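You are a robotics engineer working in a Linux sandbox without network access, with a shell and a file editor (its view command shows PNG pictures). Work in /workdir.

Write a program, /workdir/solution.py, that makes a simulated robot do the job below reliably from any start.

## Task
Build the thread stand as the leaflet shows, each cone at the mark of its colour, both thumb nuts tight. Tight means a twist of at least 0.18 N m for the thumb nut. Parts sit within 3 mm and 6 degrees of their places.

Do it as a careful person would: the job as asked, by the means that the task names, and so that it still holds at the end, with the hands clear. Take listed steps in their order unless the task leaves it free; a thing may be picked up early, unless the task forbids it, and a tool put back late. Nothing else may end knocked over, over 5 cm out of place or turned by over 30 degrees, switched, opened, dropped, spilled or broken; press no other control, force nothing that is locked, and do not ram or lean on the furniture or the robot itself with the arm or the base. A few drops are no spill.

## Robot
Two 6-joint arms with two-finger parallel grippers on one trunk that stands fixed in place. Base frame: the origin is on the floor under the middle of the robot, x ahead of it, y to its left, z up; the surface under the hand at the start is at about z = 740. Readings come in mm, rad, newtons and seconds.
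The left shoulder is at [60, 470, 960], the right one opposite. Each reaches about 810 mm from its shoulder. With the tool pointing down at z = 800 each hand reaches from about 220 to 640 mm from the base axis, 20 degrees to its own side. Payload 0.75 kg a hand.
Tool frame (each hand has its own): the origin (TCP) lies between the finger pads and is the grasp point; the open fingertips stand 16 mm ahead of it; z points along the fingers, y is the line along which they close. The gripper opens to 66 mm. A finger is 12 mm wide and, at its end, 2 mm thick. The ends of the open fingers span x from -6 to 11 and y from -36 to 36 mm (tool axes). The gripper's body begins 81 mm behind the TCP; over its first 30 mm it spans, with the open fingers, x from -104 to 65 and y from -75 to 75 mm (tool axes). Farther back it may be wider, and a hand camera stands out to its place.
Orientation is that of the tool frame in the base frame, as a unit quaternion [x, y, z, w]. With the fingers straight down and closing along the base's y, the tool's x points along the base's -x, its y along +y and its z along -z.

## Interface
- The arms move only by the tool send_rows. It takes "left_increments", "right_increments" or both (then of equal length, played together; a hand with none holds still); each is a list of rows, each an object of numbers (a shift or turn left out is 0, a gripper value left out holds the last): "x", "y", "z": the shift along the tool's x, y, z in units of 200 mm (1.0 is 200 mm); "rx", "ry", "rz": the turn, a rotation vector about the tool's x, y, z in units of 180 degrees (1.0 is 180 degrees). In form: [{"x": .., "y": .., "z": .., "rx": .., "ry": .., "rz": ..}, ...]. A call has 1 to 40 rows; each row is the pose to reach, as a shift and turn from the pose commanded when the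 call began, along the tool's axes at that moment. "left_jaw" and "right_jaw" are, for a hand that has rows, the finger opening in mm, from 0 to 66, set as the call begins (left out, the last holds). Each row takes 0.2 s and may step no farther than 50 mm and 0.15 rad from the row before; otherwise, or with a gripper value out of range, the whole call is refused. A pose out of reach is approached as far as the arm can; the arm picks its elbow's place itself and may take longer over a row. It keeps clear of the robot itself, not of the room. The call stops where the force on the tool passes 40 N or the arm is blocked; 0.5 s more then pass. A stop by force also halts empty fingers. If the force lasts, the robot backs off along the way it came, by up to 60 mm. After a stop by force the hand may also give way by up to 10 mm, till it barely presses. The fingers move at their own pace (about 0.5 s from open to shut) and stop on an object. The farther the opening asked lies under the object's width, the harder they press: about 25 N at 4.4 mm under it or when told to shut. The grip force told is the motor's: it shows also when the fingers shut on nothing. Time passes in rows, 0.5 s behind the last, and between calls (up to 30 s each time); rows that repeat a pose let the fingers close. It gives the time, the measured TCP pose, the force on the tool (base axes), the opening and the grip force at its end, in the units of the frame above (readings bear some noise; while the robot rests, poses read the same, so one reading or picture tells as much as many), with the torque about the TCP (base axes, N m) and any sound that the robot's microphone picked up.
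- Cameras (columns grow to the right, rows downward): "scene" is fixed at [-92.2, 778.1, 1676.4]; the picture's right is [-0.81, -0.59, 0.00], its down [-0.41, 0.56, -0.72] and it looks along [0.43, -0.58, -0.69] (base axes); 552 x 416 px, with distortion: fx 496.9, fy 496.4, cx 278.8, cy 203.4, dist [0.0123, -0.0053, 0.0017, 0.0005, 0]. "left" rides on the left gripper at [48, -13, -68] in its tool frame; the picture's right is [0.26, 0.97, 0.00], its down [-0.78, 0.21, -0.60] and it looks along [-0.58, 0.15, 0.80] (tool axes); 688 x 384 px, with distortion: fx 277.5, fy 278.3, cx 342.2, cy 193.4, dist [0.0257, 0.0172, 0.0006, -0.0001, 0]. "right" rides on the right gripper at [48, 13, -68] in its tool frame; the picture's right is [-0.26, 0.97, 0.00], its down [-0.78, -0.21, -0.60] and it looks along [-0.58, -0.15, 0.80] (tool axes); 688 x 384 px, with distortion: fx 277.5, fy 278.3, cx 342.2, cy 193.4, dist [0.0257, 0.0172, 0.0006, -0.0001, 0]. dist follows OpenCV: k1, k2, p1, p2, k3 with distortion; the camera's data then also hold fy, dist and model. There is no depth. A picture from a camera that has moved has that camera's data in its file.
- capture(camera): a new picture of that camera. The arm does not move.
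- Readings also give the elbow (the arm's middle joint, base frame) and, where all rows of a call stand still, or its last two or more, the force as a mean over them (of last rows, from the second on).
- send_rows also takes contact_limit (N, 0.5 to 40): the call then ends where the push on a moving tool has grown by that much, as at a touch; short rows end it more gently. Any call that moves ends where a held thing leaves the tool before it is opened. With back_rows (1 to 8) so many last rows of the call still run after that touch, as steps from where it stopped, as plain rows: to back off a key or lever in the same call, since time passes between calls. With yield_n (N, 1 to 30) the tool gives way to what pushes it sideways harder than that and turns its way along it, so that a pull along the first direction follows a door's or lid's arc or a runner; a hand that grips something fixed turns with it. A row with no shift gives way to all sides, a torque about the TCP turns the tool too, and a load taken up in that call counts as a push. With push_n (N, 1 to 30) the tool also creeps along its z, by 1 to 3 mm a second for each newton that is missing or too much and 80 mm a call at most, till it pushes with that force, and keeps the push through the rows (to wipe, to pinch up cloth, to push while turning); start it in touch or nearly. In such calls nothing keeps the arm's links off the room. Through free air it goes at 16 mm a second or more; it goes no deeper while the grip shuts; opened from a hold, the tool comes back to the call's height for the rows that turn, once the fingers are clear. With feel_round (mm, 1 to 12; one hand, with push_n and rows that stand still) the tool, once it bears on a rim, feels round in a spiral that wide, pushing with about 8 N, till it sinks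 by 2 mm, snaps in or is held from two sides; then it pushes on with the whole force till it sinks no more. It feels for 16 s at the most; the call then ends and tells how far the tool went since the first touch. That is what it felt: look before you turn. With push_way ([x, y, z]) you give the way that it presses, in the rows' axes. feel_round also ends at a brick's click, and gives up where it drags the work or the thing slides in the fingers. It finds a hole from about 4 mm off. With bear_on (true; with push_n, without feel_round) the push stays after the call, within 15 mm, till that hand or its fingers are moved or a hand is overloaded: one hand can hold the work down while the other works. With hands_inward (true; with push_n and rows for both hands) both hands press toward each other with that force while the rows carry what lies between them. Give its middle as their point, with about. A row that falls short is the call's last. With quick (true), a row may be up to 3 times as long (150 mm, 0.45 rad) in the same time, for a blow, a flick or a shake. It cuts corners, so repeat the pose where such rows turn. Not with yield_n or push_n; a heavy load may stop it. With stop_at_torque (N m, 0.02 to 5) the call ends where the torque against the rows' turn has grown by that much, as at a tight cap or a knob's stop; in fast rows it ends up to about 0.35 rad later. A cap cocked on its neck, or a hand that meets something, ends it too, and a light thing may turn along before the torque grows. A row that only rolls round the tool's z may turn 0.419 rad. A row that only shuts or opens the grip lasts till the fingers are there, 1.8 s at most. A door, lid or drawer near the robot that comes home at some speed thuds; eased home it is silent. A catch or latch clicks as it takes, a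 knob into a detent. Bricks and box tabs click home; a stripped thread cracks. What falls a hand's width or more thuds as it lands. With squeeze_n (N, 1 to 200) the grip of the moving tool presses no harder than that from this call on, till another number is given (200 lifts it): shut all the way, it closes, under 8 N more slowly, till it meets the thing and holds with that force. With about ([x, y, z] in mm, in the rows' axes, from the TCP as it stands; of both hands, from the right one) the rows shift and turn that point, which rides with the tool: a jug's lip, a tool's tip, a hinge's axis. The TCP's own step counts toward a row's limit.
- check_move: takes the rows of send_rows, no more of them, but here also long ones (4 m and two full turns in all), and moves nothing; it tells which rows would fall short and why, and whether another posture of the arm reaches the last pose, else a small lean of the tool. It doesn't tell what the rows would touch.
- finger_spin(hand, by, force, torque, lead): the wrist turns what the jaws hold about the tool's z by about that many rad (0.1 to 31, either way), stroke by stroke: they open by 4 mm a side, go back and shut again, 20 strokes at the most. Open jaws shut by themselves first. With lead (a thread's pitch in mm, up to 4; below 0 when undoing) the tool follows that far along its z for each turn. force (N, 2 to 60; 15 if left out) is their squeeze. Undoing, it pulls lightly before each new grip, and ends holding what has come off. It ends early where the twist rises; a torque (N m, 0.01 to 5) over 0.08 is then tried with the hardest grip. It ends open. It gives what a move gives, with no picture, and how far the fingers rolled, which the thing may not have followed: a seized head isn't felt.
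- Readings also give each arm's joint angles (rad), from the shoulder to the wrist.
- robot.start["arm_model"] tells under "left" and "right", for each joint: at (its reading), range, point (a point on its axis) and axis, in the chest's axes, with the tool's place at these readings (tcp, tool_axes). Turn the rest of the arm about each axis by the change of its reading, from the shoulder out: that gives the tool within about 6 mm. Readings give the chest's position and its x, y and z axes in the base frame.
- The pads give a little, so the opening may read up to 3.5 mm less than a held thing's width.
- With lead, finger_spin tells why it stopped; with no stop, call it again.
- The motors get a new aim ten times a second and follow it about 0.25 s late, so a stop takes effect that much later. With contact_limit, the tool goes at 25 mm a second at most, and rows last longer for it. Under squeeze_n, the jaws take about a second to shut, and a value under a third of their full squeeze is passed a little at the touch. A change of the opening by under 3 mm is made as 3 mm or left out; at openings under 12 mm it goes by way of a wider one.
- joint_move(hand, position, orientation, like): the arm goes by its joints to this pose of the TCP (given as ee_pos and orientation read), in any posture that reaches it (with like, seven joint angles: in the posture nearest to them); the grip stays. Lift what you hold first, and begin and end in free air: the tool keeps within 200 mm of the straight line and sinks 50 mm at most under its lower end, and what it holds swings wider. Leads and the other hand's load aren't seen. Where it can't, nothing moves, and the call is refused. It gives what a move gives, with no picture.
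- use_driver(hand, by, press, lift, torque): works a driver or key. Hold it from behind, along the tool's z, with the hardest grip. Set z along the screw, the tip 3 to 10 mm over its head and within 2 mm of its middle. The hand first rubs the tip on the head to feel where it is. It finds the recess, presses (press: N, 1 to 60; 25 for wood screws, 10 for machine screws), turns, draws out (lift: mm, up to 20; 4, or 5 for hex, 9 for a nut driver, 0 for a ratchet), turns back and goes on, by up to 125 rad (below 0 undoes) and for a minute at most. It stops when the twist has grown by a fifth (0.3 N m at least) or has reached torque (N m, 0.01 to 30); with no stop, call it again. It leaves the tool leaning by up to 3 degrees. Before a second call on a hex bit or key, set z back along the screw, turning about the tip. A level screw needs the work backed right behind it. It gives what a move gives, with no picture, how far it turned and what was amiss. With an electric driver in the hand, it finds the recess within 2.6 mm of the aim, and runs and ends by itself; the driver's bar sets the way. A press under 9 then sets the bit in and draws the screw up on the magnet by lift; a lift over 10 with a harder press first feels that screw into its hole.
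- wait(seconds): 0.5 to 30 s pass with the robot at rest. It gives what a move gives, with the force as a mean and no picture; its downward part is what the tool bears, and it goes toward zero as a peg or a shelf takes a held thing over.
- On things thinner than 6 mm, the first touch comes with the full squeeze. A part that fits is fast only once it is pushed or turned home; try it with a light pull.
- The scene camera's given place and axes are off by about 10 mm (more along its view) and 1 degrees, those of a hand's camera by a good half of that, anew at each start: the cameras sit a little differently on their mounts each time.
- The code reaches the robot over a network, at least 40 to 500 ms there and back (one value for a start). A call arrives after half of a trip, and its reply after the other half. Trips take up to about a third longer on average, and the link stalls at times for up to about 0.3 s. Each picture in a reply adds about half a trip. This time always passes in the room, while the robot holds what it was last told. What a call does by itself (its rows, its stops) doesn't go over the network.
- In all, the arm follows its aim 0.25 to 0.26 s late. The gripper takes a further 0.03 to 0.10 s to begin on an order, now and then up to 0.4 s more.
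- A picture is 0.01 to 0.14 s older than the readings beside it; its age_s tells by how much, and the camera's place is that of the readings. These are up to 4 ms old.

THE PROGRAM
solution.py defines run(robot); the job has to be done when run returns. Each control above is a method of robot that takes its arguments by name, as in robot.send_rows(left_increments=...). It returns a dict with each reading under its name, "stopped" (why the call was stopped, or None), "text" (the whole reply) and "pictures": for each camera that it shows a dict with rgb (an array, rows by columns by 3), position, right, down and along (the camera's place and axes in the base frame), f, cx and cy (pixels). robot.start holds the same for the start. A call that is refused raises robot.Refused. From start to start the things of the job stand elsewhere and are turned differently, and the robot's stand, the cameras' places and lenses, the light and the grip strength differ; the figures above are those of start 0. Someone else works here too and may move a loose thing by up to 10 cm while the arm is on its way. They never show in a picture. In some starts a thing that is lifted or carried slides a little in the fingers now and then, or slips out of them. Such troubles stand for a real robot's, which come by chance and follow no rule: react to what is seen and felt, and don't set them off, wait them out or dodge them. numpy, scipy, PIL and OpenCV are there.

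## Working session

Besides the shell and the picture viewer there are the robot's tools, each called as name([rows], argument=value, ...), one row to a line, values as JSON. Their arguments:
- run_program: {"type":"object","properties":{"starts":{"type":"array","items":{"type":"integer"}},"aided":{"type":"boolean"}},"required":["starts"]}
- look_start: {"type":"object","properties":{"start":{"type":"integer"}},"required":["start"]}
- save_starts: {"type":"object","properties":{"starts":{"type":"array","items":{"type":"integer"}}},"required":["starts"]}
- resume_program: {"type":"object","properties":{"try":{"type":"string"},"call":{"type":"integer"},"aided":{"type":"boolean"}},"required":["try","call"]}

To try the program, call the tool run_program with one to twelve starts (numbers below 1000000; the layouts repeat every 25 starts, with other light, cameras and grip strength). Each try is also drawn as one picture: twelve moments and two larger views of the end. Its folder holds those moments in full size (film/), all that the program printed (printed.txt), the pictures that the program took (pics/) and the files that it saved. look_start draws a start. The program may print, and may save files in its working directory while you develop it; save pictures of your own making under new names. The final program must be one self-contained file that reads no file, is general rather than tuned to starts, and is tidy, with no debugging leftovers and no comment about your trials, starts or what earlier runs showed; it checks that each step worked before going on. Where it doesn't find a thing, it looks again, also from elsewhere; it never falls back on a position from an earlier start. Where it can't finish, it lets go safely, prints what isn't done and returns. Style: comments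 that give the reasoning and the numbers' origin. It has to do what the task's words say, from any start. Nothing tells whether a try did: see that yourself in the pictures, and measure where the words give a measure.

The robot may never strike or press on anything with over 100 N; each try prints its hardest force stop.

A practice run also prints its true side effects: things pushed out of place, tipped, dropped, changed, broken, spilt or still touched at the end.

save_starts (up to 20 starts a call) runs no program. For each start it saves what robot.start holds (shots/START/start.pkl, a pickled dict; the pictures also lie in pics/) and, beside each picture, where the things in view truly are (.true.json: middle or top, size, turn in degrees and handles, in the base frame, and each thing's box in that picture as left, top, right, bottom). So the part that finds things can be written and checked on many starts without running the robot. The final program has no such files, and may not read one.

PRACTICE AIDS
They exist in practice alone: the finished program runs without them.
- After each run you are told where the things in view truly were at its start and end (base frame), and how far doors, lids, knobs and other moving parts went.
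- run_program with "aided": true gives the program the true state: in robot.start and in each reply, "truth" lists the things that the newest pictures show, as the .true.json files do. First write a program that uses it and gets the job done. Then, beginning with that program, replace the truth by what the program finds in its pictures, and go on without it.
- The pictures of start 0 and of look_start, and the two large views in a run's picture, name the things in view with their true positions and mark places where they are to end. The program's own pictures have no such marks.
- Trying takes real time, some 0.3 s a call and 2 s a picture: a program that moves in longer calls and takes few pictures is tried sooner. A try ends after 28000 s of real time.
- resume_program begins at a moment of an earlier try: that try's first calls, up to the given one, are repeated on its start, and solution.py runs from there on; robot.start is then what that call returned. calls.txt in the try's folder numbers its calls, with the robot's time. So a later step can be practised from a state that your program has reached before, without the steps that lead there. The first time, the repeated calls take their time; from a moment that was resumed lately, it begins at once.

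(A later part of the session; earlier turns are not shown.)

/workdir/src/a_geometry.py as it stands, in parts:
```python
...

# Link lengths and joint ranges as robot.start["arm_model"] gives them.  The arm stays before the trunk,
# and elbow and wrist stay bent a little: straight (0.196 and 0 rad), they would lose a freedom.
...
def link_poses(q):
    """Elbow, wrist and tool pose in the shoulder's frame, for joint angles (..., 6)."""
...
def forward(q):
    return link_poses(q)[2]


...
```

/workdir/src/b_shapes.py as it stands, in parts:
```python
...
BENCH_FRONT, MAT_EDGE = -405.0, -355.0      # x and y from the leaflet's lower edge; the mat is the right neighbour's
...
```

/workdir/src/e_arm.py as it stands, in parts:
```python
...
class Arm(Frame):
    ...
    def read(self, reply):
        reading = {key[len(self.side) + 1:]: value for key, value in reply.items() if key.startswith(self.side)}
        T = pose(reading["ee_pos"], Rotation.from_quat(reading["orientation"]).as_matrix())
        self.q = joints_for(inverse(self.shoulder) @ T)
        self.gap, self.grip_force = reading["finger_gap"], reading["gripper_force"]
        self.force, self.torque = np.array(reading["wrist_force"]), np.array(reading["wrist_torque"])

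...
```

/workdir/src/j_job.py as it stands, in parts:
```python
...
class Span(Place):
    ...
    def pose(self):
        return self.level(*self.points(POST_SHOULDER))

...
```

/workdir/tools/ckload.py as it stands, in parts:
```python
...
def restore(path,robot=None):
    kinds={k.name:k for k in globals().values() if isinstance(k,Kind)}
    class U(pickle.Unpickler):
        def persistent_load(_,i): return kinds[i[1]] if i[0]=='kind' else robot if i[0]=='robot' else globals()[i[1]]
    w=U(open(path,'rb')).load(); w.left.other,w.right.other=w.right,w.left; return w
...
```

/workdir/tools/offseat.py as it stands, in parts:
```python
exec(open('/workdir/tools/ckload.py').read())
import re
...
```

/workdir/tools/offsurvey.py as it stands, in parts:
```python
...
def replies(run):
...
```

```bash
cd /workdir; cat tools/mk.sh; tools/mk.sh && python3 -m py_compile solution.py && cp -r src old/src_023; ls resume.json tools/hook.py
```

```text
#!/bin/bash
# mk.sh [final]: builds solution.py from src/
cd /workdir
python - "$1" <<'P'
import glob,sys
s='\n\n\n'.join(open(f).read().strip('\n') for f in sorted(glob.glob('src/*.py')))+'\n'
if sys.argv[1]!='final': s+=open('tools/devrun.py').read()
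open('solution.py','w').write(s); compile(s,'solution.py','exec'); print(len(s.split('\n')),'lines')
P
2613 lines
ls: cannot access 'resume.json': No such file or directory
ls: cannot access 'tools/hook.py': No such file or directory
```

run_program(starts=[15,17,25,29,30,31,32,33,34,35,36,37], aided=true)

```text
start 15: the program ran to its end; ended at 1010 s after 578 calls; force stops 0; side effects: none; picture: runs/023_start15/film.png
truly, at the start (base frame, mm): thread stand foot middle [400.0, 168.0, 797.0], turned -90.0 degrees; square post middle [500.0, 353.0, 866.0], turned -90.0 degrees; square post middle [560.0, 353.0, 866.0], turned -90.0 degrees; cone dish middle [293.0, -136.0, 750.0], turned -95.0 degrees; cone holder middle [527.0, 246.0, 757.0], turned -130.0 degrees; binding thread cone middle [585.0, 461.0, 824.0], turned 121.0 degrees; cone dish middle [424.0, -125.0, 750.0], turned -93.0 degrees; cone holder middle [515.0, 160.0, 757.0], turned -174.0 degrees; binding thread cone middle [285.0, 458.0, 824.0], turned -40.0 degrees; cone dish middle [580.0, -148.0, 750.0], turned -59.0 degrees; cone holder middle [545.0, 105.0, 757.0], turned -99.0 degrees; binding thread cone middle [409.0, 456.0, 824.0], turned 5.0 degrees; thread guide bar middle [297.0, 156.0, 758.0], turned -92.0 degrees; thumb nut middle [517.0, 40.0, 749.0], turned -20.0 degrees; thumb nut middle [514.0, -14.0, 749.0], turned 78.0 degrees; bar rest middle [297.0, 156.0, 747.0], turned -92.0 degrees
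truly, at the end (base frame, mm): thread stand foot middle [400.0, 168.0, 797.0], turned -90.0 degrees; square post middle [400.0, 355.0, 874.0], turned -90.0 degrees; square post middle [400.0, -19.0, 874.0], turned -90.0 degrees; cone dish middle [400.0, 168.0, 766.0], turned 100.0 degrees; binding thread cone middle [400.0, 167.0, 843.0], turned -85.0 degrees; cone dish middle [400.0, 57.0, 766.0], turned -30.0 degrees; binding thread cone middle [399.0, 58.0, 843.0], turned -41.0 degrees; thread guide bar middle [400.0, 167.0, 975.0], turned 90.0 degrees; thumb nut middle [231.0, -137.0, 749.0], turned -92.0 degrees; thumb nut middle [220.0, 41.0, 749.0], turned -141.0 degrees; chain divider middle [320.0, -290.0, 755.0], turned -85.0 degrees; chain divider middle [380.0, -290.0, 755.0], turned -88.0 degrees; scrap tray middle [395.0, 603.0, 755.0], turned -90.0 degrees; chain divider middle [440.0, -290.0, 755.0], turned -98.0 degrees; crossbar middle [500.0, -397.0, 747.0], turned -87.0 degrees; crossbar middle [500.0, -456.0, 747.0], turned -94.0 degrees
Setback: the right arm fell short: out of reach
Setback: the right arm fell short: out of reach
Setback: the right arm fell short: out of reach
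Setback: the left arm fell short: out of reach
Setback: the left arm fell short: out of reach
Setback: the left arm fell short: out of reach
Setback: the left arm fell short: out of reach
Setback: the left arm fell short: out of reach
Setback: the left arm fell short: out of reach
Setback: the left arm fell short: out of reach
Setback: the left arm fell short: out of reach
Setback: the left arm fell short: out of reach
Setback: the left arm fell short: out of reach
Not done: the left thumb nut, the right thumb nut
calls 578 sim 1010 real 1965 cpu 226

start 17: the program ran to its end; ended at 1939 s after 1017 calls; force stops 2, the hardest at 40 N; side effects: none; picture: runs/023_start17/film.png
truly, at the start (base frame, mm): thread stand foot middle [430.0, 56.0, 797.0], turned -90.0 degrees; square post middle [547.0, 253.0, 866.0], turned -97.0 degrees; square post middle [606.0, 246.0, 866.0], turned -97.0 degrees; cone dish middle [333.0, -228.0, 750.0], turned -177.0 degrees; cone holder middle [546.0, 116.0, 757.0], turned -100.0 degrees; binding thread cone middle [580.0, 367.0, 824.0], turned -87.0 degrees; cone dish middle [495.0, -235.0, 750.0], turned -85.0 degrees; cone holder middle [707.0, 355.0, 757.0], turned -81.0 degrees; binding thread cone middle [292.0, 416.0, 824.0], turned -66.0 degrees; cone dish middle [645.0, -250.0, 750.0], turned -166.0 degrees; cone holder middle [536.0, 32.0, 757.0], turned -71.0 degrees; binding thread cone middle [448.0, 356.0, 824.0], turned 18.0 degrees; thread guide bar middle [293.0, 127.0, 758.0], turned -91.0 degrees; thumb nut middle [568.0, -44.0, 749.0], turned -85.0 degrees; thumb nut middle [597.0, -97.0, 749.0], turned -55.0 degrees; bar rest middle [293.0, 127.0, 747.0], turned -91.0 degrees
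truly, at the end (base frame, mm): thread stand foot middle [430.0, 56.0, 797.0], turned -90.0 degrees; square post middle [431.0, 243.0, 875.0], turned -93.0 degrees; square post middle [428.0, -130.0, 875.0], turned -93.0 degrees; binding thread cone middle [431.0, 165.0, 843.0], turned -49.0 degrees; cone dish middle [428.0, -54.0, 766.0], turned -161.0 degrees; binding thread cone middle [429.0, 56.0, 843.0], turned -97.0 degrees; cone dish middle [430.0, 57.0, 766.0], turned -124.0 degrees; binding thread cone middle [429.0, -53.0, 843.0], turned 3.0 degrees; thread guide bar middle [431.0, 56.0, 975.0], turned -90.0 degrees; thumb nut middle [429.0, -130.0, 988.0], turned 40.0 degrees; thumb nut middle [432.0, 243.0, 988.0], turned 20.0 degrees; chain divider middle [370.0, -390.0, 755.0], turned -85.0 degrees; knurled nut middle [320.0, 565.0, 750.0], turned -90.0 degrees; toothed pulley middle [320.0, 645.0, 750.0], turned -90.0 degrees; chain divider middle [430.0, -390.0, 755.0], turned -88.0 degrees; spacer sleeve middle [320.0, 725.0, 752.0], turned -90.0 degrees
Setback: the left arm fell short: stopped in row 8 (left hand): the held thing left the tool; the commanded pose is now the measured one
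Setback: the holder has been moved
Setback: the left arm fell short: stopped in row 10 (left hand): the force on the tool passed its limit at 40 N (the readings are from after the stop); the commanded pose is now the measured one
Setback: the left arm fell short: stopped in row 5 (left hand): the force on the tool passed its limit at 40 N (the readings are from after the stop); the commanded pose is now the measured one
The thread stand is built and both thumb nuts are tight.
calls 1017 sim 1939 real 3939 cpu 367

start 25: the program ran to its end; ended at 1836 s after 908 calls; force stops 0; side effects: none; picture: runs/023_start25/film.png
truly, at the start (base frame, mm): thread stand foot middle [437.0, 81.0, 797.0], turned -89.0 degrees; square post middle [546.0, 249.0, 866.0], turned -96.0 degrees; square post middle [605.0, 243.0, 866.0], turned -96.0 degrees; cone dish middle [323.0, -228.0, 750.0], turned -86.0 degrees; cone holder middle [693.0, 345.0, 757.0], turned -140.0 degrees; binding thread cone middle [590.0, 359.0, 824.0], turned -97.0 degrees; cone dish middle [468.0, -210.0, 750.0], turned -80.0 degrees; cone holder middle [538.0, 19.0, 757.0], turned 100.0 degrees; binding thread cone middle [308.0, 452.0, 824.0], turned 95.0 degrees; cone dish middle [676.0, -267.0, 750.0], turned 31.0 degrees; cone holder middle [579.0, 168.0, 757.0], turned 109.0 degrees; binding thread cone middle [456.0, 363.0, 824.0], turned 6.0 degrees; thread guide bar middle [310.0, 89.0, 758.0], turned -91.0 degrees; thumb nut middle [596.0, -49.0, 749.0], turned -114.0 degrees; thumb nut middle [530.0, -49.0, 749.0], turned 83.0 degrees; toothed pulley middle [320.0, 645.0, 750.0], turned -90.0 degrees
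truly, at the end (base frame, mm): thread stand foot middle [437.0, 81.0, 797.0], turned -89.0 degrees; square post middle [439.0, -106.0, 875.0], turned 178.0 degrees; square post middle [436.0, 267.0, 875.0], turned -2.0 degrees; cone dish middle [438.0, -30.0, 766.0], turned 79.0 degrees; binding thread cone middle [436.0, 190.0, 843.0], turned -59.0 degrees; cone dish middle [437.0, 190.0, 766.0], turned 146.0 degrees; binding thread cone middle [437.0, 80.0, 843.0], turned 50.0 degrees; cone dish middle [437.0, 81.0, 766.0], turned 76.0 degrees; binding thread cone middle [439.0, -30.0, 843.0], turned -23.0 degrees; thread guide bar middle [438.0, 80.0, 975.0], turned -89.0 degrees; thumb nut middle [436.0, 267.0, 988.0], turned -151.0 degrees; thumb nut middle [439.0, -106.0, 988.0], turned -7.0 degrees; chain divider middle [370.0, -390.0, 755.0], turned -85.0 degrees; knurled nut middle [320.0, 565.0, 750.0], turned -90.0 degrees; toothed pulley middle [320.0, 645.0, 750.0], turned -90.0 degrees; chain divider middle [430.0, -390.0, 755.0], turned -88.0 degrees
Setback: the thumb nut has been moved
The thread stand is built and both thumb nuts are tight.
calls 908 sim 1836 real 3770 cpu 282

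start 29: the program ran to its end; ended at 1843 s after 922 calls; force stops 0; side effects: none; picture: runs/023_start29/film.png
truly, at the start (base frame, mm): thread stand foot middle [426.0, 68.0, 797.0], turned -91.0 degrees; square post middle [527.0, 237.0, 866.0], turned -92.0 degrees; square post middle [587.0, 236.0, 866.0], turned -92.0 degrees; cone dish middle [325.0, -241.0, 750.0], turned 1.0 degrees; cone holder middle [555.0, 329.0, 757.0], turned 66.0 degrees; binding thread cone middle [665.0, 356.0, 824.0], turned 129.0 degrees; cone dish middle [478.0, -241.0, 750.0], turned 135.0 degrees; cone holder middle [555.0, 93.0, 757.0], turned -48.0 degrees; binding thread cone middle [296.0, 429.0, 824.0], turned 46.0 degrees; cone dish middle [651.0, -236.0, 750.0], turned 10.0 degrees; cone holder middle [590.0, -6.0, 757.0], turned -89.0 degrees; binding thread cone middle [429.0, 370.0, 824.0], turned 6.0 degrees; thread guide bar middle [294.0, 48.0, 758.0], turned -91.0 degrees; thumb nut middle [529.0, -71.0, 749.0], turned 161.0 degrees; thumb nut middle [578.0, -122.0, 749.0], turned 9.0 degrees; bar rest middle [294.0, 48.0, 747.0], turned -91.0 degrees
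truly, at the end (base frame, mm): thread stand foot middle [426.0, 68.0, 797.0], turned -91.0 degrees; square post middle [422.0, -119.0, 874.0], turned 176.0 degrees; square post middle [430.0, 255.0, 874.0], turned -94.0 degrees; cone dish middle [424.0, -42.0, 766.0], turned -120.0 degrees; binding thread cone middle [429.0, 179.0, 843.0], turned 166.0 degrees; cone dish middle [428.0, 178.0, 766.0], turned 164.0 degrees; binding thread cone middle [426.0, 67.0, 843.0], turned 15.0 degrees; cone dish middle [426.0, 67.0, 766.0], turned 54.0 degrees; binding thread cone middle [422.0, -43.0, 843.0], turned -55.0 degrees; thread guide bar middle [426.0, 67.0, 975.0], turned -91.0 degrees; thumb nut middle [430.0, 255.0, 988.0], turned 105.0 degrees; thumb nut middle [422.0, -119.0, 988.0], turned 28.0 degrees; chain divider middle [370.0, -390.0, 755.0], turned -85.0 degrees; knurled nut middle [320.0, 565.0, 750.0], turned -90.0 degrees; toothed pulley middle [320.0, 645.0, 750.0], turned -90.0 degrees; chain divider middle [430.0, -390.0, 755.0], turned -88.0 degrees
The thread stand is built and both thumb nuts are tight.
calls 922 sim 1843 real 3861 cpu 227

start 30: the program ran to its end; ended at 1745 s after 955 calls; force stops 0; side effects: none; picture: runs/023_start30/film.png
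truly, at the start (base frame, mm): thread stand foot middle [444.0, 114.0, 797.0], turned -87.0 degrees; square post middle [550.0, 303.0, 866.0], turned -90.0 degrees; square post middle [610.0, 303.0, 866.0], turned -90.0 degrees; cone dish middle [324.0, -192.0, 750.0], turned -91.0 degrees; cone holder middle [574.0, 250.0, 757.0], turned -87.0 degrees; binding thread cone middle [688.0, 415.0, 824.0], turned -15.0 degrees; cone dish middle [469.0, -165.0, 750.0], turned -92.0 degrees; cone holder middle [548.0, 113.0, 757.0], turned 85.0 degrees; binding thread cone middle [307.0, 387.0, 824.0], turned -83.0 degrees; cone dish middle [616.0, -199.0, 750.0], turned -77.0 degrees; cone holder middle [607.0, 134.0, 757.0], turned -69.0 degrees; binding thread cone middle [447.0, 416.0, 824.0], turned 101.0 degrees; thread guide bar middle [323.0, 116.0, 758.0], turned -91.0 degrees; thumb nut middle [552.0, 38.0, 749.0], turned -98.0 degrees; thumb nut middle [607.0, 35.0, 749.0], turned 29.0 degrees; toothed pulley middle [320.0, 695.0, 750.0], turned -90.0 degrees
truly, at the end (base frame, mm): thread stand foot middle [444.0, 114.0, 797.0], turned -87.0 degrees; square post middle [454.0, -73.0, 875.0], turned -179.0 degrees; square post middle [434.0, 301.0, 875.0], turned -90.0 degrees; cone dish middle [443.0, 114.0, 766.0], turned 2.0 degrees; binding thread cone middle [439.0, 225.0, 843.0], turned 0.0 degrees; cone dish middle [438.0, 224.0, 766.0], turned -130.0 degrees; binding thread cone middle [444.0, 114.0, 843.0], turned -109.0 degrees; cone dish middle [449.0, 4.0, 766.0], turned -59.0 degrees; binding thread cone middle [450.0, 4.0, 843.0], turned 59.0 degrees; thread guide bar middle [444.0, 114.0, 975.0], turned -87.0 degrees; thumb nut middle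 [434.0, 302.0, 988.0], turned -139.0 degrees; thumb nut middle [454.0, -73.0, 988.0], turned 31.0 degrees; chain divider middle [370.0, -340.0, 755.0], turned -85.0 degrees; knurled nut middle [320.0, 615.0, 750.0], turned -90.0 degrees; chain divider middle [430.0, -340.0, 755.0], turned -88.0 degrees; toothed pulley middle [320.0, 695.0, 750.0], turned -90.0 degrees
Setback: the dish has been moved
The thread stand is built and both thumb nuts are tight.
calls 955 sim 1745 real 3788 cpu 241

start 31: the program ran to its end; ended at 1676 s after 924 calls; force stops 0; side effects: none; picture: runs/023_start31/film.png
truly, at the start (base frame, mm): thread stand foot middle [423.0, 106.0, 797.0], turned -90.0 degrees; square post middle [548.0, 286.0, 866.0], turned -83.0 degrees; square post middle [608.0, 293.0, 866.0], turned -83.0 degrees; cone dish middle [327.0, -178.0, 750.0], turned -101.0 degrees; cone holder middle [523.0, 175.0, 757.0], turned -22.0 degrees; binding thread cone middle [672.0, 408.0, 824.0], turned -58.0 degrees; cone dish middle [475.0, -174.0, 750.0], turned -90.0 degrees; cone holder middle [565.0, 12.0, 757.0], turned -95.0 degrees; binding thread cone middle [309.0, 437.0, 824.0], turned -17.0 degrees; cone dish middle [659.0, -253.0, 750.0], turned -103.0 degrees; cone holder middle [605.0, 111.0, 757.0], turned -99.0 degrees; binding thread cone middle [473.0, 401.0, 824.0], turned 118.0 degrees; thread guide bar middle [310.0, 135.0, 758.0], turned -82.0 degrees; thumb nut middle [540.0, -87.0, 749.0], turned -161.0 degrees; thumb nut middle [604.0, -81.0, 749.0], turned -34.0 degrees; bar rest middle [310.0, 135.0, 747.0], turned -82.0 degrees
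truly, at the end (base frame, mm): thread stand foot middle [423.0, 106.0, 797.0], turned -90.0 degrees; square post middle [423.0, -81.0, 874.0], turned 177.0 degrees; square post middle [422.0, 293.0, 874.0], turned -92.0 degrees; cone dish middle [423.0, -5.0, 766.0], turned 63.0 degrees; binding thread cone middle [423.0, 217.0, 843.0], turned -44.0 degrees; cone dish middle [422.0, 216.0, 766.0], turned -15.0 degrees; binding thread cone middle [422.0, 105.0, 843.0], turned -62.0 degrees; cone dish middle [422.0, 106.0, 766.0], turned -27.0 degrees; binding thread cone middle [424.0, -5.0, 843.0], turned 88.0 degrees; thread guide bar middle [423.0, 105.0, 975.0], turned -90.0 degrees; thumb nut middle [422.0, 293.0, 988.0], turned -160.0 degrees; chain divider middle [370.0, -340.0, 755.0], turned -85.0 degrees; knurled nut middle [320.0, 615.0, 750.0], turned -90.0 degrees; chain divider middle [430.0, -340.0, 755.0], turned -88.0 degrees; scrap tray middle [445.0, 553.0, 755.0], turned -90.0 degrees; chain divider middle [490.0, -340.0, 755.0], turned -98.0 degrees
The thread stand is built and both thumb nuts are tight.
calls 924 sim 1676 real 3479 cpu 240

start 32: the program ran to its end; ended at 1858 s after 980 calls; force stops 0; side effects: none; picture: runs/023_start32/film.png
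truly, at the start (base frame, mm): thread stand foot middle [450.0, 168.0, 797.0], turned -90.0 degrees; square post middle [550.0, 353.0, 866.0], turned -90.0 degrees; square post middle [610.0, 353.0, 866.0], turned -90.0 degrees; cone dish middle [324.0, -135.0, 750.0], turned 85.0 degrees; cone holder middle [605.0, 119.0, 757.0], turned 155.0 degrees; binding thread cone middle [592.0, 457.0, 824.0], turned -107.0 degrees; cone dish middle [471.0, -149.0, 750.0], turned -88.0 degrees; cone holder middle [597.0, 206.0, 757.0], turned -7.0 degrees; binding thread cone middle [316.0, 460.0, 824.0], turned 70.0 degrees; cone dish middle [638.0, -141.0, 750.0], turned -96.0 degrees; cone holder middle [275.0, -34.0, 757.0], turned 156.0 degrees; binding thread cone middle [445.0, 462.0, 824.0], turned 7.0 degrees; thread guide bar middle [338.0, 167.0, 758.0], turned -88.0 degrees; thumb nut middle [554.0, 67.0, 749.0], turned 2.0 degrees; thumb nut middle [567.0, 13.0, 749.0], turned -120.0 degrees; bar rest middle [338.0, 167.0, 747.0], turned -88.0 degrees
truly, at the end (base frame, mm): thread stand foot middle [450.0, 168.0, 797.0], turned -90.0 degrees; square post middle [450.0, -19.0, 874.0], turned 177.0 degrees; square post middle [450.0, 355.0, 874.0], turned -92.0 degrees; cone dish middle [450.0, 279.0, 766.0], turned -79.0 degrees; binding thread cone middle [452.0, 277.0, 843.0], turned -92.0 degrees; cone dish middle [450.0, 168.0, 766.0], turned 167.0 degrees; binding thread cone middle [450.0, 167.0, 843.0], turned 22.0 degrees; cone dish middle [450.0, 57.0, 766.0], turned -81.0 degrees; binding thread cone middle [450.0, 56.0, 843.0], turned -38.0 degrees; thread guide bar middle [450.0, 169.0, 975.0], turned -90.0 degrees; thumb nut middle [450.0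, 355.0, 988.0], turned -11.0 degrees; thumb nut middle [450.0, -19.0, 988.0], turned -148.0 degrees; chain divider middle [370.0, -290.0, 755.0], turned -85.0 degrees; chain divider middle [430.0, -290.0, 755.0], turned -88.0 degrees; scrap tray middle [445.0, 603.0, 755.0], turned -90.0 degrees; chain divider middle [490.0, -290.0, 755.0], turned -98.0 degrees
Setback: the left arm fell short: stopped in row 5 (left hand): the held thing left the tool; the commanded pose is now the measured one
The thread stand is built and both thumb nuts are tight.
calls 980 sim 1858 real 3789 cpu 231

start 33: the program ran to its end; ended at 1624 s after 926 calls; force stops 0; side effects: none; picture: runs/023_start33/film.png
truly, at the start (base frame, mm): thread stand foot middle [442.0, 63.0, 797.0], turned -91.0 degrees; square post middle [545.0, 254.0, 866.0], turned -95.0 degrees; square post middle [605.0, 249.0, 866.0], turned -95.0 degrees; cone dish middle [375.0, -239.0, 750.0], turned 29.0 degrees; cone holder middle [555.0, 168.0, 757.0], turned 164.0 degrees; binding thread cone middle [620.0, 355.0, 824.0], turned -86.0 degrees; cone dish middle [532.0, -221.0, 750.0], turned -95.0 degrees; cone holder middle [559.0, 64.0, 757.0], turned 35.0 degrees; binding thread cone middle [316.0, 354.0, 824.0], turned 117.0 degrees; cone dish middle [698.0, -255.0, 750.0], turned 48.0 degrees; cone holder middle [555.0, -8.0, 757.0], turned 170.0 degrees; binding thread cone middle [487.0, 367.0, 824.0], turned 5.0 degrees; thread guide bar middle [317.0, 59.0, 758.0], turned -95.0 degrees; thumb nut middle [561.0, -72.0, 749.0], turned 173.0 degrees; thumb nut middle [543.0, -122.0, 749.0], turned -71.0 degrees; toothed pulley middle [320.0, 645.0, 750.0],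 turned -90.0 degrees
truly, at the end (base frame, mm): thread stand foot middle [442.0, 63.0, 797.0], turned -91.0 degrees; square post middle [439.0, -123.0, 875.0], turned -94.0 degrees; square post middle [447.0, 250.0, 875.0], turned -93.0 degrees; cone dish middle [445.0, 174.0, 766.0], turned 148.0 degrees; binding thread cone middle [446.0, 173.0, 843.0], turned -57.0 degrees; cone dish middle [439.0, -47.0, 766.0], turned -124.0 degrees; binding thread cone middle [444.0, 62.0, 843.0], turned 86.0 degrees; cone dish middle [442.0, 63.0, 766.0], turned 92.0 degrees; binding thread cone middle [441.0, -48.0, 843.0], turned -11.0 degrees; thread guide bar middle [444.0, 63.0, 975.0], turned -91.0 degrees; thumb nut middle [440.0, -123.0, 989.0], turned 131.0 degrees; thumb nut middle [448.0, 249.0, 988.0], turned -115.0 degrees; chain divider middle [370.0, -390.0, 755.0], turned -85.0 degrees; knurled nut middle [320.0, 565.0, 750.0], turned -90.0 degrees; toothed pulley middle [320.0, 645.0, 750.0], turned -90.0 degrees; chain divider middle [430.0, -390.0, 755.0], turned -88.0 degrees
Setback: the colours of cones and marks are not all seen
The thread stand is built and both thumb nuts are tight.
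calls 926 sim 1624 real 3406 cpu 230

start 34: the program ran to its end; ended at 1842 s after 953 calls; force stops 0; side effects: none; picture: runs/023_start34/film.png
truly, at the start (base frame, mm): thread stand foot middle [429.0, 72.0, 797.0], turned -88.0 degrees; square post middle [546.0, 217.0, 866.0], turned -55.0 degrees; square post middle [595.0, 251.0, 866.0], turned -55.0 degrees; cone dish middle [340.0, -226.0, 750.0], turned 95.0 degrees; cone holder middle [590.0, 90.0, 757.0], turned 167.0 degrees; binding thread cone middle [619.0, 352.0, 824.0], turned -169.0 degrees; cone dish middle [475.0, -224.0, 750.0], turned -90.0 degrees; cone holder middle [604.0, -42.0, 757.0], turned 108.0 degrees; binding thread cone middle [303.0, 452.0, 824.0], turned -178.0 degrees; cone dish middle [620.0, -259.0, 750.0], turned 31.0 degrees; cone holder middle [555.0, 22.0, 757.0], turned -144.0 degrees; binding thread cone middle [429.0, 358.0, 824.0], turned 14.0 degrees; thread guide bar middle [318.0, 137.0, 758.0], turned -90.0 degrees; thumb nut middle [537.0, -68.0, 749.0], turned 120.0 degrees; thumb nut middle [582.0, -137.0, 749.0], turned 122.0 degrees; toothed pulley middle [320.0, 645.0, 750.0], turned -90.0 degrees
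truly, at the end (base frame, mm): thread stand foot middle [429.0, 72.0, 797.0], turned -88.0 degrees; square post middle [424.0, 259.0, 874.0], turned -1.0 degrees; square post middle [434.0, -115.0, 874.0], turned -91.0 degrees; cone dish middle [426.0, 182.0, 766.0], turned -129.0 degrees; binding thread cone middle [428.0, 183.0, 843.0], turned -140.0 degrees; cone dish middle [432.0, -38.0, 766.0], turned 91.0 degrees; binding thread cone middle [430.0, 72.0, 843.0], turned 138.0 degrees; cone dish middle [429.0, 72.0, 766.0], turned 47.0 degrees; binding thread cone middle [432.0, -39.0, 843.0], turned 3.0 degrees; thread guide bar middle [430.0, 72.0, 975.0], turned -88.0 degrees; thumb nut middle [424.0, 259.0, 988.0], turned 71.0 degrees; thumb nut middle [434.0, -115.0, 988.0], turned 92.0 degrees; chain divider middle [370.0, -390.0, 755.0], turned -85.0 degrees; knurled nut middle [320.0, 565.0, 750.0], turned -90.0 degrees; toothed pulley middle [320.0, 645.0, 750.0], turned -90.0 degrees; chain divider middle [430.0, -390.0, 755.0], turned -88.0 degrees
The thread stand is built and both thumb nuts are tight.
calls 953 sim 1842 real 3716 cpu 232

start 35: the program ran to its end; ended at 1692 s after 905 calls; force stops 0; side effects: none; picture: runs/023_start35/film.png
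truly, at the start (base frame, mm): thread stand foot middle [436.0, 61.0, 797.0], turned -92.0 degrees; square post middle [541.0, 213.0, 866.0], turned -104.0 degrees; square post middle [600.0, 198.0, 866.0], turned -104.0 degrees; cone dish middle [313.0, -229.0, 750.0], turned 84.0 degrees; cone holder middle [557.0, 136.0, 757.0], turned -11.0 degrees; binding thread cone middle [629.0, 337.0, 824.0], turned 16.0 degrees; cone dish middle [471.0, -222.0, 750.0], turned -91.0 degrees; cone holder middle [607.0, 77.0, 757.0], turned 154.0 degrees; binding thread cone middle [335.0, 358.0, 824.0], turned -40.0 degrees; cone dish middle [691.0, -251.0, 750.0], turned -174.0 degrees; cone holder middle [540.0, 42.0, 757.0], turned -103.0 degrees; binding thread cone middle [493.0, 368.0, 824.0], turned 9.0 degrees; thread guide bar middle [304.0, 57.0, 758.0], turned -86.0 degrees; thumb nut middle [537.0, -21.0, 749.0], turned -61.0 degrees; thumb nut middle [554.0, -84.0, 749.0], turned -52.0 degrees; bar rest middle [304.0, 57.0, 747.0], turned -86.0 degrees
truly, at the end (base frame, mm): thread stand foot middle [436.0, 61.0, 797.0], turned -92.0 degrees; square post middle [430.0, -126.0, 874.0], turned -94.0 degrees; square post middle [442.0, 248.0, 874.0], turned -95.0 degrees; cone dish middle [432.0, -49.0, 766.0], turned -53.0 degrees; binding thread cone middle [439.0, 170.0, 843.0], turned 43.0 degrees; cone dish middle [439.0, 170.0, 766.0], turned 58.0 degrees; binding thread cone middle [435.0, 61.0, 843.0], turned -57.0 degrees; cone dish middle [436.0, 62.0, 766.0], turned -130.0 degrees; binding thread cone middle [433.0, -50.0, 843.0], turned -69.0 degrees; thread guide bar middle [437.0, 61.0, 975.0], turned -92.0 degrees; thumb nut middle [430.0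, -126.0, 988.0], turned -103.0 degrees; thumb nut middle [442.0, 248.0, 988.0], turned 106.0 degrees; chain divider middle [370.0, -390.0, 755.0], turned -85.0 degrees; chain divider middle [430.0, -390.0, 755.0], turned -88.0 degrees; scrap tray middle [445.0, 503.0, 755.0], turned -90.0 degrees; chain divider middle [490.0, -390.0, 755.0], turned -98.0 degrees
The thread stand is built and both thumb nuts are tight.
calls 905 sim 1692 real 3501 cpu 231

start 36: the program ran to its end; ended at 1869 s after 959 calls; force stops 0; side effects: none; picture: runs/023_start36/film.png
truly, at the start (base frame, mm): thread stand foot middle [439.0, 69.0, 797.0], turned -90.0 degrees; square post middle [539.0, 247.0, 866.0], turned -92.0 degrees; square post middle [599.0, 245.0, 866.0], turned -92.0 degrees; cone dish middle [329.0, -227.0, 750.0], turned -76.0 degrees; cone holder middle [672.0, 301.0, 757.0], turned 105.0 degrees; binding thread cone middle [580.0, 350.0, 824.0], turned -94.0 degrees; cone dish middle [493.0, -211.0, 750.0], turned -88.0 degrees; cone holder middle [542.0, 64.0, 757.0], turned 97.0 degrees; binding thread cone middle [335.0, 358.0, 824.0], turned -40.0 degrees; cone dish middle [660.0, -246.0, 750.0], turned 143.0 degrees; cone holder middle [604.0, 3.0, 757.0], turned 80.0 degrees; binding thread cone middle [460.0, 358.0, 824.0], turned 10.0 degrees; thread guide bar middle [333.0, 67.0, 758.0], turned -87.0 degrees; thumb nut middle [550.0, -15.0, 749.0], turned 30.0 degrees; thumb nut middle [542.0, -119.0, 749.0], turned -77.0 degrees; bar rest middle [333.0, 67.0, 747.0], turned -87.0 degrees
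truly, at the end (base frame, mm): thread stand foot middle [439.0, 69.0, 797.0], turned -90.0 degrees; square post middle [440.0, 256.0, 875.0], turned -93.0 degrees; square post middle [438.0, -119.0, 875.0], turned -93.0 degrees; cone dish middle [439.0, 179.0, 766.0], turned -133.0 degrees; binding thread cone middle [439.0, 177.0, 843.0], turned -51.0 degrees; cone dish middle [438.0, -42.0, 766.0], turned 26.0 degrees; binding thread cone middle [439.0, 69.0, 843.0], turned -61.0 degrees; cone dish middle [438.0, 68.0, 766.0], turned 171.0 degrees; binding thread cone middle [438.0, -43.0, 843.0], turned -21.0 degrees; thread guide bar middle [440.0, 68.0, 975.0], turned -90.0 degrees; thumb nut middle [441.0, 256.0, 988.0], turned 90.0 degrees; thumb nut middle [438.0, -119.0, 988.0], turned -87.0 degrees; chain divider middle [370.0, -390.0, 755.0], turned -85.0 degrees; chain divider middle [430.0, -390.0, 755.0], turned -88.0 degrees; chain divider middle [490.0, -390.0, 755.0], turned -98.0 degrees; scrap tray middle [445.0, 503.0, 755.0], turned -90.0 degrees
Setback: the dish has been moved
The thread stand is built and both thumb nuts are tight.
calls 959 sim 1869 real 3780 cpu 274

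start 37: the program ran to its end; ended at 2052 s after 1095 calls; force stops 0; side effects: none; picture: runs/023_start37/film.png
truly, at the start (base frame, mm): thread stand foot middle [442.0, 57.0, 797.0], turned -89.0 degrees; square post middle [539.0, 260.0, 866.0], turned -91.0 degrees; square post middle [599.0, 259.0, 866.0], turned -91.0 degrees; cone dish middle [315.0, -244.0, 750.0], turned 146.0 degrees; cone holder middle [578.0, 183.0, 757.0], turned -107.0 degrees; binding thread cone middle [579.0, 380.0, 824.0], turned -90.0 degrees; cone dish middle [519.0, -232.0, 750.0], turned -100.0 degrees; cone holder middle [690.0, 344.0, 757.0], turned -154.0 degrees; binding thread cone middle [335.0, 358.0, 824.0], turned -40.0 degrees; cone dish middle [720.0, -239.0, 750.0], turned -97.0 degrees; cone holder middle [599.0, 129.0, 757.0], turned -45.0 degrees; binding thread cone middle [460.0, 358.0, 824.0], turned 10.0 degrees; thread guide bar middle [315.0, 69.0, 758.0], turned -85.0 degrees; thumb nut middle [558.0, 29.0, 749.0], turned -60.0 degrees; thumb nut middle [582.0, -123.0, 749.0], turned -107.0 degrees; bar rest middle [315.0, 69.0, 747.0], turned -85.0 degrees
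truly, at the end (base frame, mm): thread stand foot middle [442.0, 57.0, 797.0], turned -89.0 degrees; square post middle [439.0, 244.0, 874.0], turned -91.0 degrees; square post middle [445.0, -130.0, 874.0], turned -92.0 degrees; cone dish middle [441.0, 56.0, 766.0], turned -49.0 degrees; binding thread cone middle [439.0, 168.0, 843.0], turned -31.0 degrees; cone dish middle [444.0, -54.0, 766.0], turned 50.0 degrees; binding thread cone middle [442.0, 57.0, 843.0], turned -54.0 degrees; cone dish middle [440.0, 167.0, 766.0], turned -125.0 degrees; binding thread cone middle [443.0, -54.0, 843.0], turned 1.0 degrees; thread guide bar middle [442.0, 57.0, 975.0], turned -89.0 degrees; thumb nut middle [445.0, -130.0, 988.0], turned -97.0 degrees; thumb nut middle [439.0, 243.0, 988.0], turned -70.0 degrees; chain divider middle [370.0, -390.0, 755.0], turned -85.0 degrees; knurled nut middle [320.0, 565.0, 750.0], turned -90.0 degrees; toothed pulley middle [320.0, 645.0, 750.0], turned -90.0 degrees; chain divider middle [430.0, -390.0, 755.0], turned -88.0 degrees
Setback: the right camera does not show the foot
Setback: the left arm fell short: stopped in row 5 (left hand): the held thing left the tool; the commanded pose is now the measured one
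The thread stand is built and both thumb nuts are tight.
calls 1095 sim 2052 real 4065 cpu 310
```

```bash
cd /workdir; grep -n -E "out of reach, appr|SETBACK" runs/023_start15/log.txt | cut -c1-260; grep -n -E "plan cpu.* thumb" runs/023_start15/log.txt | cut -c1-200; grep -c "out of reach" runs/023_*/log.txt
```

```text
284:   #246 send_rows: None ["right hand out of reach, approached as far as the arm can: row 1 (row 1: the arm would meet the robot's body; short by 5.0 mm and 0.0 rad)"]
285:#246 t454 SETBACK the right arm fell short: out of reach
290:   #250 send_rows: None ["right hand out of reach, approached as far as the arm can: row 1 (row 1: the arm would meet the robot's body; short by 8.0 mm and 0.035 rad)"]
291:#250 t457 SETBACK the right arm fell short: out of reach
296:   #254 send_rows: None ["right hand out of reach, approached as far as the arm can: row 1 (row 1: the arm would meet the robot's body; short by 7.0 mm and 0.017 rad)"]
297:#254 t464 SETBACK the right arm fell short: out of reach
594:   #498 send_rows: None ["left hand out of reach, approached as far as the arm can: row 1 (row 1: the arm would meet the robot's body; short by 6.0 mm and 0.0 rad)"]
595:#498 t910 SETBACK the left arm fell short: out of reach
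605:   #506 send_rows: None ["left hand out of reach, approached as far as the arm can: row 5 (row 5: the arm would meet the robot's body; short by 9.0 mm and 0.0 rad)"]
606:#506 t919 SETBACK the left arm fell short: out of reach
619:   #517 send_rows: None ["left hand out of reach, approached as far as the arm can: row 2 (row 2: the arm would meet the robot's body; short by 4.0 mm and 0.0 rad)"]
620:#517 t930 SETBACK the left arm fell short: out of reach
630:   #525 send_rows: None ["left hand out of reach, approached as far as the arm can: row 1 (row 1: the arm would meet the robot's body; short by 6.0 mm and 0.0 rad)"]
631:#525 t942 SETBACK the left arm fell short: out of reach
641:   #533 send_rows: None ["left hand out of reach, approached as far as the arm can: row 5 (row 5: the arm would meet the robot's body; short by 7.0 mm and 0.0 rad)"]
642:#533 t951 SETBACK the left arm fell short: out of reach
652:   #541 send_rows: None ["left hand out of reach, approached as far as the arm can: row 1 (row 1: the arm would meet the robot's body; short by 8.0 mm and 0.0 rad)"]
653:#541 t961 SETBACK the left arm fell short: out of reach
663:   #550 send_rows: None ["left hand out of reach, approached as far as the arm can: row 3 (row 3: the arm would meet the robot's body; short by 9.0 mm and 0.0 rad)"]
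664:#550 t974 SETBACK the left arm fell short: out of reach
674:   #558 send_rows: None ["left hand out of reach, approached as far as the arm can: row 1 (row 1: the arm would meet the robot's body; short by 4.0 mm and 0.0 rad)"]
675:#558 t985 SETBACK the left arm fell short: out of reach
685:   #566 send_rows: None ["left hand out of reach, approached as far as the arm can: row 1 (row 1: the arm would meet the robot's body; short by 4.0 mm and 0.0 rad)"]
686:#566 t993 SETBACK the left arm fell short: out of reach
696:   #574 send_rows: None ["left hand out of reach, approached as far as the arm can: row 2 (row 2: the arm would meet the robot's body; short by 6.0 mm and 0.0 rad)"]
697:#574 t1000 SETBACK the left arm fell short: out of reach
266:  plan cpu 37.8 thumb nut belief [512. -16. 749.] tilt 0 truth [514.0, -14.0, 749.0] tilt 0 -> a free spot [230. 110. 740.] tilt 0
311:  plan cpu 26.2 thumb nut belief [515.  38. 749.] tilt 0 truth [517.0, 40.0, 749.0] tilt 0 -> a free spot [ 229. -139.  740.] tilt 0
587:  plan cpu 0.5 thumb nut belief [217.  39. 749.] tilt 0 truth [220.0, 41.0, 749.0] tilt 0 -> the left thumb nut [396. 352. 980.] tilt 0
599:  plan cpu 0.4 thumb nut belief [217.  39. 749.] tilt 0 truth [220.0, 41.0, 749.0] tilt 0 -> the left thumb nut [396. 352. 980.] tilt 0
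610:  plan cpu 0.3 thumb nut belief [217.  39. 749.] tilt 0 truth [220.0, 41.0, 749.0] tilt 0 -> the left thumb nut [396. 352. 980.] tilt 0
624:  plan cpu 0.5 thumb nut belief [217.  39. 749.] tilt 0 truth [220.0, 41.0, 749.0] tilt 0 -> the left thumb nut [396. 352. 980.] tilt 0
635:  plan cpu 0.5 thumb nut belief [217.  39. 749.] tilt 0 truth [220.0, 41.0, 749.0] tilt 0 -> the left thumb nut [396. 352. 979.] tilt 0
646:  plan cpu 0.5 thumb nut belief [217.  39. 749.] tilt 0 truth [220.0, 41.0, 749.0] tilt 0 -> the left thumb nut [396. 352. 979.] tilt 0
657:  plan cpu 0.5 thumb nut belief [217.  39. 749.] tilt 0 truth [220.0, 41.0, 749.0] tilt 0 -> the left thumb nut [396. 352. 979.] tilt 0
668:  plan cpu 0.5 thumb nut belief [217.  39. 749.] tilt 0 truth [220.0, 41.0, 749.0] tilt 0 -> the left thumb nut [396. 352. 979.] tilt 0
679:  plan cpu 0.5 thumb nut belief [217.  39. 749.] tilt 0 truth [220.0, 41.0, 749.0] tilt 0 -> the left thumb nut [396. 352. 979.] tilt 0
690:  plan cpu 0.5 thumb nut belief [217.  39. 749.] tilt 0 truth [220.0, 41.0, 749.0] tilt 0 -> the left thumb nut [396. 352. 979.] tilt 0
runs/023_start15/log.txt:26
runs/023_start17/log.txt:0
runs/023_start25/log.txt:0
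runs/023_start29/log.txt:0
runs/023_start30/log.txt:0
runs/023_start31/log.txt:0
runs/023_start32/log.txt:0
runs/023_start33/log.txt:0
runs/023_start34/log.txt:0
runs/023_start35/log.txt:0
runs/023_start36/log.txt:0
runs/023_start37/log.txt:0
```

View /workdir/runs/023_start15/film.png

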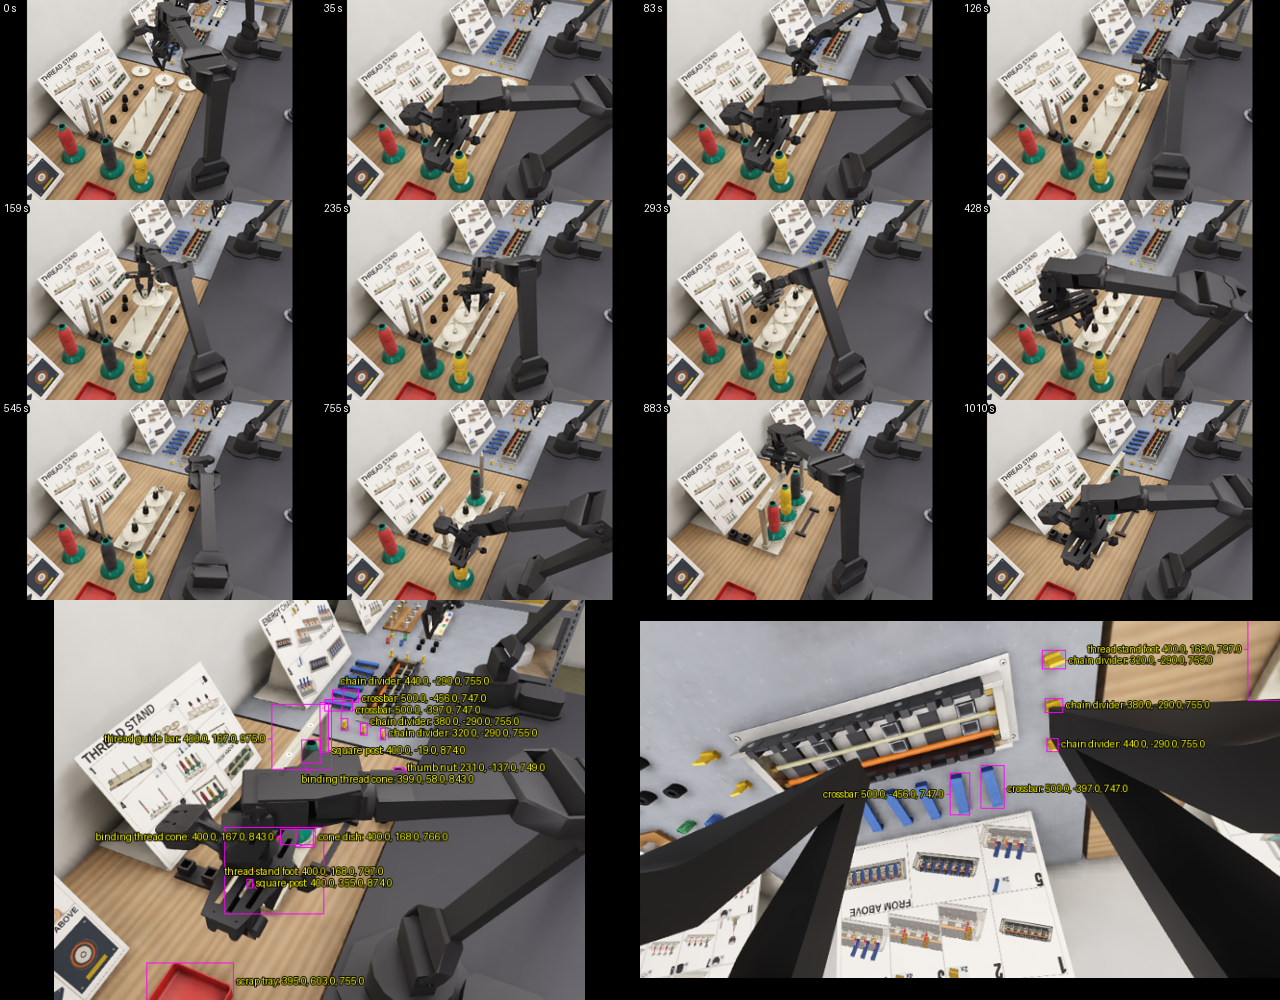

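```bash
cd /workdir; sed -n 266,312p runs/023_start15/log.txt | cut -c1-200; cat > /tmp/t4.py <<'E'
exec(open('/workdir/tools/ckload.py').read())
reps=replies('023_start15'); w=restore('/workdir/runs/023_start15/lk/0255.pkl' if 0 else sorted(glob.glob('/workdir/runs/023_start15/lk/*'))[40])
print('leaflet',w.leaflet.pose[:3,3],BENCH_FRONT)
for n,(name,kw,o) in reps.items():
    if 'out of reach' in o['text']:
        a=w.left if 'left_increments' in kw else w.right; a.read(o); T=a.shoulder@forward(a.q)
        print(n,a.side,T[:3,3].round(),'z',T[:3,2].round(2),'x',T[:3,0].round(2),'wrist',(link_poses(a.q)[1]+a.shoulder[:3,3]).round())
print(reps[0][2].keys()); print({k:v for k,v in reps[0][2]['arm_model'].items() if k not in('left','right')})
for r in sorted(glob.glob('/workdir/runs/02[23]_start*')):
    w=restore(sorted(glob.glob(r+'/lk/*'))[20]); print(r[-11:],w.leaflet.pose[:2,3].round(),w.foot.pose[:2,3].round(),end='; ')
E
OMP_NUM_THREADS=1 python3 /tmp/t4.py; grep -n "BENCH_FRONT" src/b_shapes.py
```

```text
  plan cpu 37.8 thumb nut belief [512. -16. 749.] tilt 0 truth [514.0, -14.0, 749.0] tilt 0 -> a free spot [230. 110. 740.] tilt 0
#230 t390 PICK thumb nut at [512. -16. 740.] by right lean 20 score 10.6
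  #232 t430 l travel [ 250.  560. 1060.] miss [ 1.21  0.26 -0.8 ] cpu 0.4 dur 40.2
  #233 t435 r travel [477. -52. 900.] miss [-0.46 -0.04 -0.15] cpu 0.2 dur 4.8
  #234 t435 r look cpu 0.2:
  #235 t437 r travel [498. -30. 815.] miss [-0.44 -0.12  0.07] cpu 0.1 dur 2.2
  #236 t437 r look cpu 0.2:
   #237 t439 r glide z40.7 miss [ 0.15 -0.13  0.15] rot [ 0.1  -0.1  -0.29] F [-3.8 -3.5  0.9] g43.8 lag [ 3  6 16 -3  1  1] 
  #238 t439 r look cpu 0.2:
   #239 t441 r glide z28.2 miss [0.89 0.26 0.01] rot [ 0.08 -0.24 -0.02] F [-5.  -4.5  0.8] g43.8 lag [ 2  8 14 -5 -5 -1] 
   #240 t442 r glide z23.5 miss [ 0.19 -0.23 -0.37] rot [-0.07  0.19  0.15] F [-4.1 -4.8 -0.1] g43.8 lag [-2 11  8 -3  2  0] 
   #241 t443 r jaw (0,) -> 26.0 f32.9 F [-2.7 -2.4  1.4]
   #242 t445 r glide z25.0 miss [0.33 1.07 0.89] rot [-0.13 -0.05  0.07] F [-0.6  0.  -2. ] g26.0 lag [ 0 58  6  1  5 -1] 
  #243 t445 r look cpu 0.9: thumb*[87/19]
== checkpoint 243
#243 t445 PUT a free spot at [230. 110. 740.]
  #244 t452 r travel [230. 109. 785.] miss [ 1.82 -0.16  1.09] cpu 0.2 dur 6.8
  #245 t452 r look cpu 1.0: foot[70/22] thumb*[89/17]
   #246 send_rows: None ["right hand out of reach, approached as far as the arm can: row 1 (row 1: the arm would meet the robot's body; short by 5.0 mm and 0.0 rad)"]
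#246 t454 SETBACK the right arm fell short: out of reach
   #248 t455 r glide z22.0 miss [-0.26  1.95  2.05] rot [-0.13 -0.21  0.02] F [-1.  -1.1 -1. ] g26.0 lag [-4 43  7  2  3 -3] 
  #249 t455 r look cpu 1.0: foot[69/22] thumb*[90/17]
== checkpoint 249
#249 t455 PUT a free spot at [230. 110. 740.]
   #250 send_rows: None ["right hand out of reach, approached as far as the arm can: row 1 (row 1: the arm would meet the robot's body; short by 8.0 mm and 0.035 rad)"]
#250 t457 SETBACK the right arm fell short: out of reach
== checkpoint 250
#250 t457 PUT a free spot at [226.  96. 740.]
  #252 t462 r travel [226.  96. 785.] miss [-0.09 -0.04 -0.42] cpu 0.1 dur 4.5
  #253 t462 r look cpu 1.1: foot[73/22] thumb*[86/18]
   #254 send_rows: None ["right hand out of reach, approached as far as the arm can: row 1 (row 1: the arm would meet the robot's body; short by 7.0 mm and 0.017 rad)"]
#254 t464 SETBACK the right arm fell short: out of reach
   #256 t465 r glide z22.0 miss [-2.02 -0.91 -0.96] rot [-0.24  0.13 -0.05] F [ 0.7  5.1 -1.8] g26.0 lag [-3 50  4  1 -3 -2] 
  #257 t465 r look cpu 1.1: foot[73/21] thumb*[85/18]
== checkpoint 257
#257 t465 PUT a free spot at [217.  38. 740.]
  #258 t474 r travel [218.  38. 785.] miss [0.05 0.77 0.69] cpu 0.2 dur 8.6
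  #259 t474 r look cpu 0.9: thumb*[77/18]
   #260 t476 r glide z4.0 miss [0.73 1.45 0.33] rot [ 0.12 -0.08 -0.01] F [-2.4 -5.4  0.5] g26.0 lag [ 2 11  4 -4 10  2] 
   #261 t477 r glide z-1.5 miss [0.56 0.78 2.03] rot [ 0.24 -0.07 -0.01] F [ 0.2  0.  11.7] g26.0 lag [-6  4 -6  5  8  1] 
  #262 t477 r look cpu 0.9: thumb*[86/18]
   #263 t479 r jaw (44,) -> 44.0 f0.1 F [0.3 0.6 1.5]
   #264 t482 r glide z74.9 miss [ 1.   -0.34  1.02] rot [ 0.13  0.2  -0.11] F [-1.  -0.2 -2.3] g44.0 lag [  2  49  21   0 -10  -8] 
  #265 t482 r look cpu 0.1:
== checkpoint 265
  plan cpu 26.2 thumb nut belief [515.  38. 749.] tilt 0 truth [517.0, 40.0, 749.0] tilt 0 -> a free spot [ 229. -139.  740.] tilt 0
#265 t482 PICK thumb nut at [515.  38. 740.] by left lean 20 score 9.9
leaflet [597.36 147.24 740.02] -405.0
246 right [230. 114. 788.] z [ 0.14  0.32 -0.94] x [-0.29 -0.89 -0.35] wrist [203.  50. 975.]
250 right [229. 117. 791.] z [ 0.15  0.32 -0.94] x [-0.33 -0.88 -0.35] wrist [199.  53. 978.]
254 right [225. 101. 786.] z [ 0.1   0.34 -0.93] x [-0.19 -0.91 -0.36] wrist [205.  33. 973.]
498 left [221.  39. 812.] z [ 0.01  0.01 -1.  ] x [-0.33  0.94  0.  ] wrist [ 218.   38. 1012.]
506 left [224.  42. 788.] z [ 0.02  0.01 -1.  ] x [-0.9   0.44 -0.01] wrist [220.  39. 987.]
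517 left [224.  41. 764.] z [ 0.02  0.01 -1.  ] x [-0.98  0.19 -0.01] wrist [221.  40. 963.]
525 left [220.  40. 813.] z [ 0.02  0.01 -1.  ] x [0.19 0.98 0.02] wrist [ 215.   38. 1012.]
533 left [223.  40. 785.] z [ 0.02  0.01 -1.  ] x [-0.9   0.43 -0.01] wrist [219.  38. 985.]
541 left [218.  39. 816.] z [ 0.02  0.01 -1.  ] x [0.44 0.9  0.02] wrist [ 215.   37. 1016.]
550 left [222.  44. 802.] z [ 0.02  0.01 -1.  ] x [-0.65 -0.76 -0.02] wrist [ 219.   42. 1002.]
558 left [220.  38. 810.] z [ 0.02  0.01 -1.  ] x [-0.07  1.    0.01] wrist [ 217.   36. 1010.]
566 left [221.  38. 811.] z [ 0.02  0.01 -1.  ] x [0.18 0.98 0.01] wrist [ 216.   36. 1011.]
574 left [221.  38. 808.] z [ 0.02  0.   -1.  ] x [-0.07  1.    0.  ] wrist [ 217.   37. 1007.]
dict_keys(['stopped', 'text', 'time_s', 'left_ee_pos', 'left_orientation', 'left_wrist_force', 'left_wrist_torque', 'left_finger_gap', 'left_gripper_force', 'left_joint angles', 'left_elbow', 'right_ee_pos', 'right_orientation', 'right_wrist_force', 'right_wrist_torque', 'right_finger_gap', 'right_gripper_force', 'right_joint angles', 'right_elbow', 'chest position', 'chest axes', 'truth', 'pictures', 'arm_model'])
{}
022_start10 [643.  41.] [429.  59.]; 022_start13 [657. 125.] [447. 159.]; 022_start14 [643.  43.] [423.  70.]; 022_start15 [598. 155.] [398. 166.]; 022_start16 [652.  56.] [427.  79.]; 022_start17 [646.  65.] [423.  62.]; 022_start18 [649. 124.] [433. 151.]; 022_start19 [645.  39.] [448.  59.]; 022_start26 [653. 105.] [443. 105.]; 022_start27 [653.  99.] [432. 114.]; /022_start3 [656. 151.] [429. 154.]; /022_start4 [635.  54.] [422.  72.]; 023_start15 [600. 156.] [397. 165.]; 023_start17 [652.  45.] [426.  60.]; 023_start25 [651.  55.] [441.  80.]; 023_start29 [644.  70.] [426.  69.]; 023_start30 [654. 110.] [446. 117.];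 023_start31 [645. 107.] [420. 107.]; 023_start32 [649. 155.] [444. 169.]; 023_start33 [656.  64.] [446.  71.]; 023_start34 [645.  32.] [426.  70.]; 023_start35 [649.  50.] [429.  63.]; 023_start36 [655.  48.] [442.  61.]; 023_start37 [642.  78.] [437.  60.]; 142:BENCH_FRONT, MAT_EDGE = -405.0, -355.0      # x and y from the leaflet's lower edge; the mat is the right neighbour's
```

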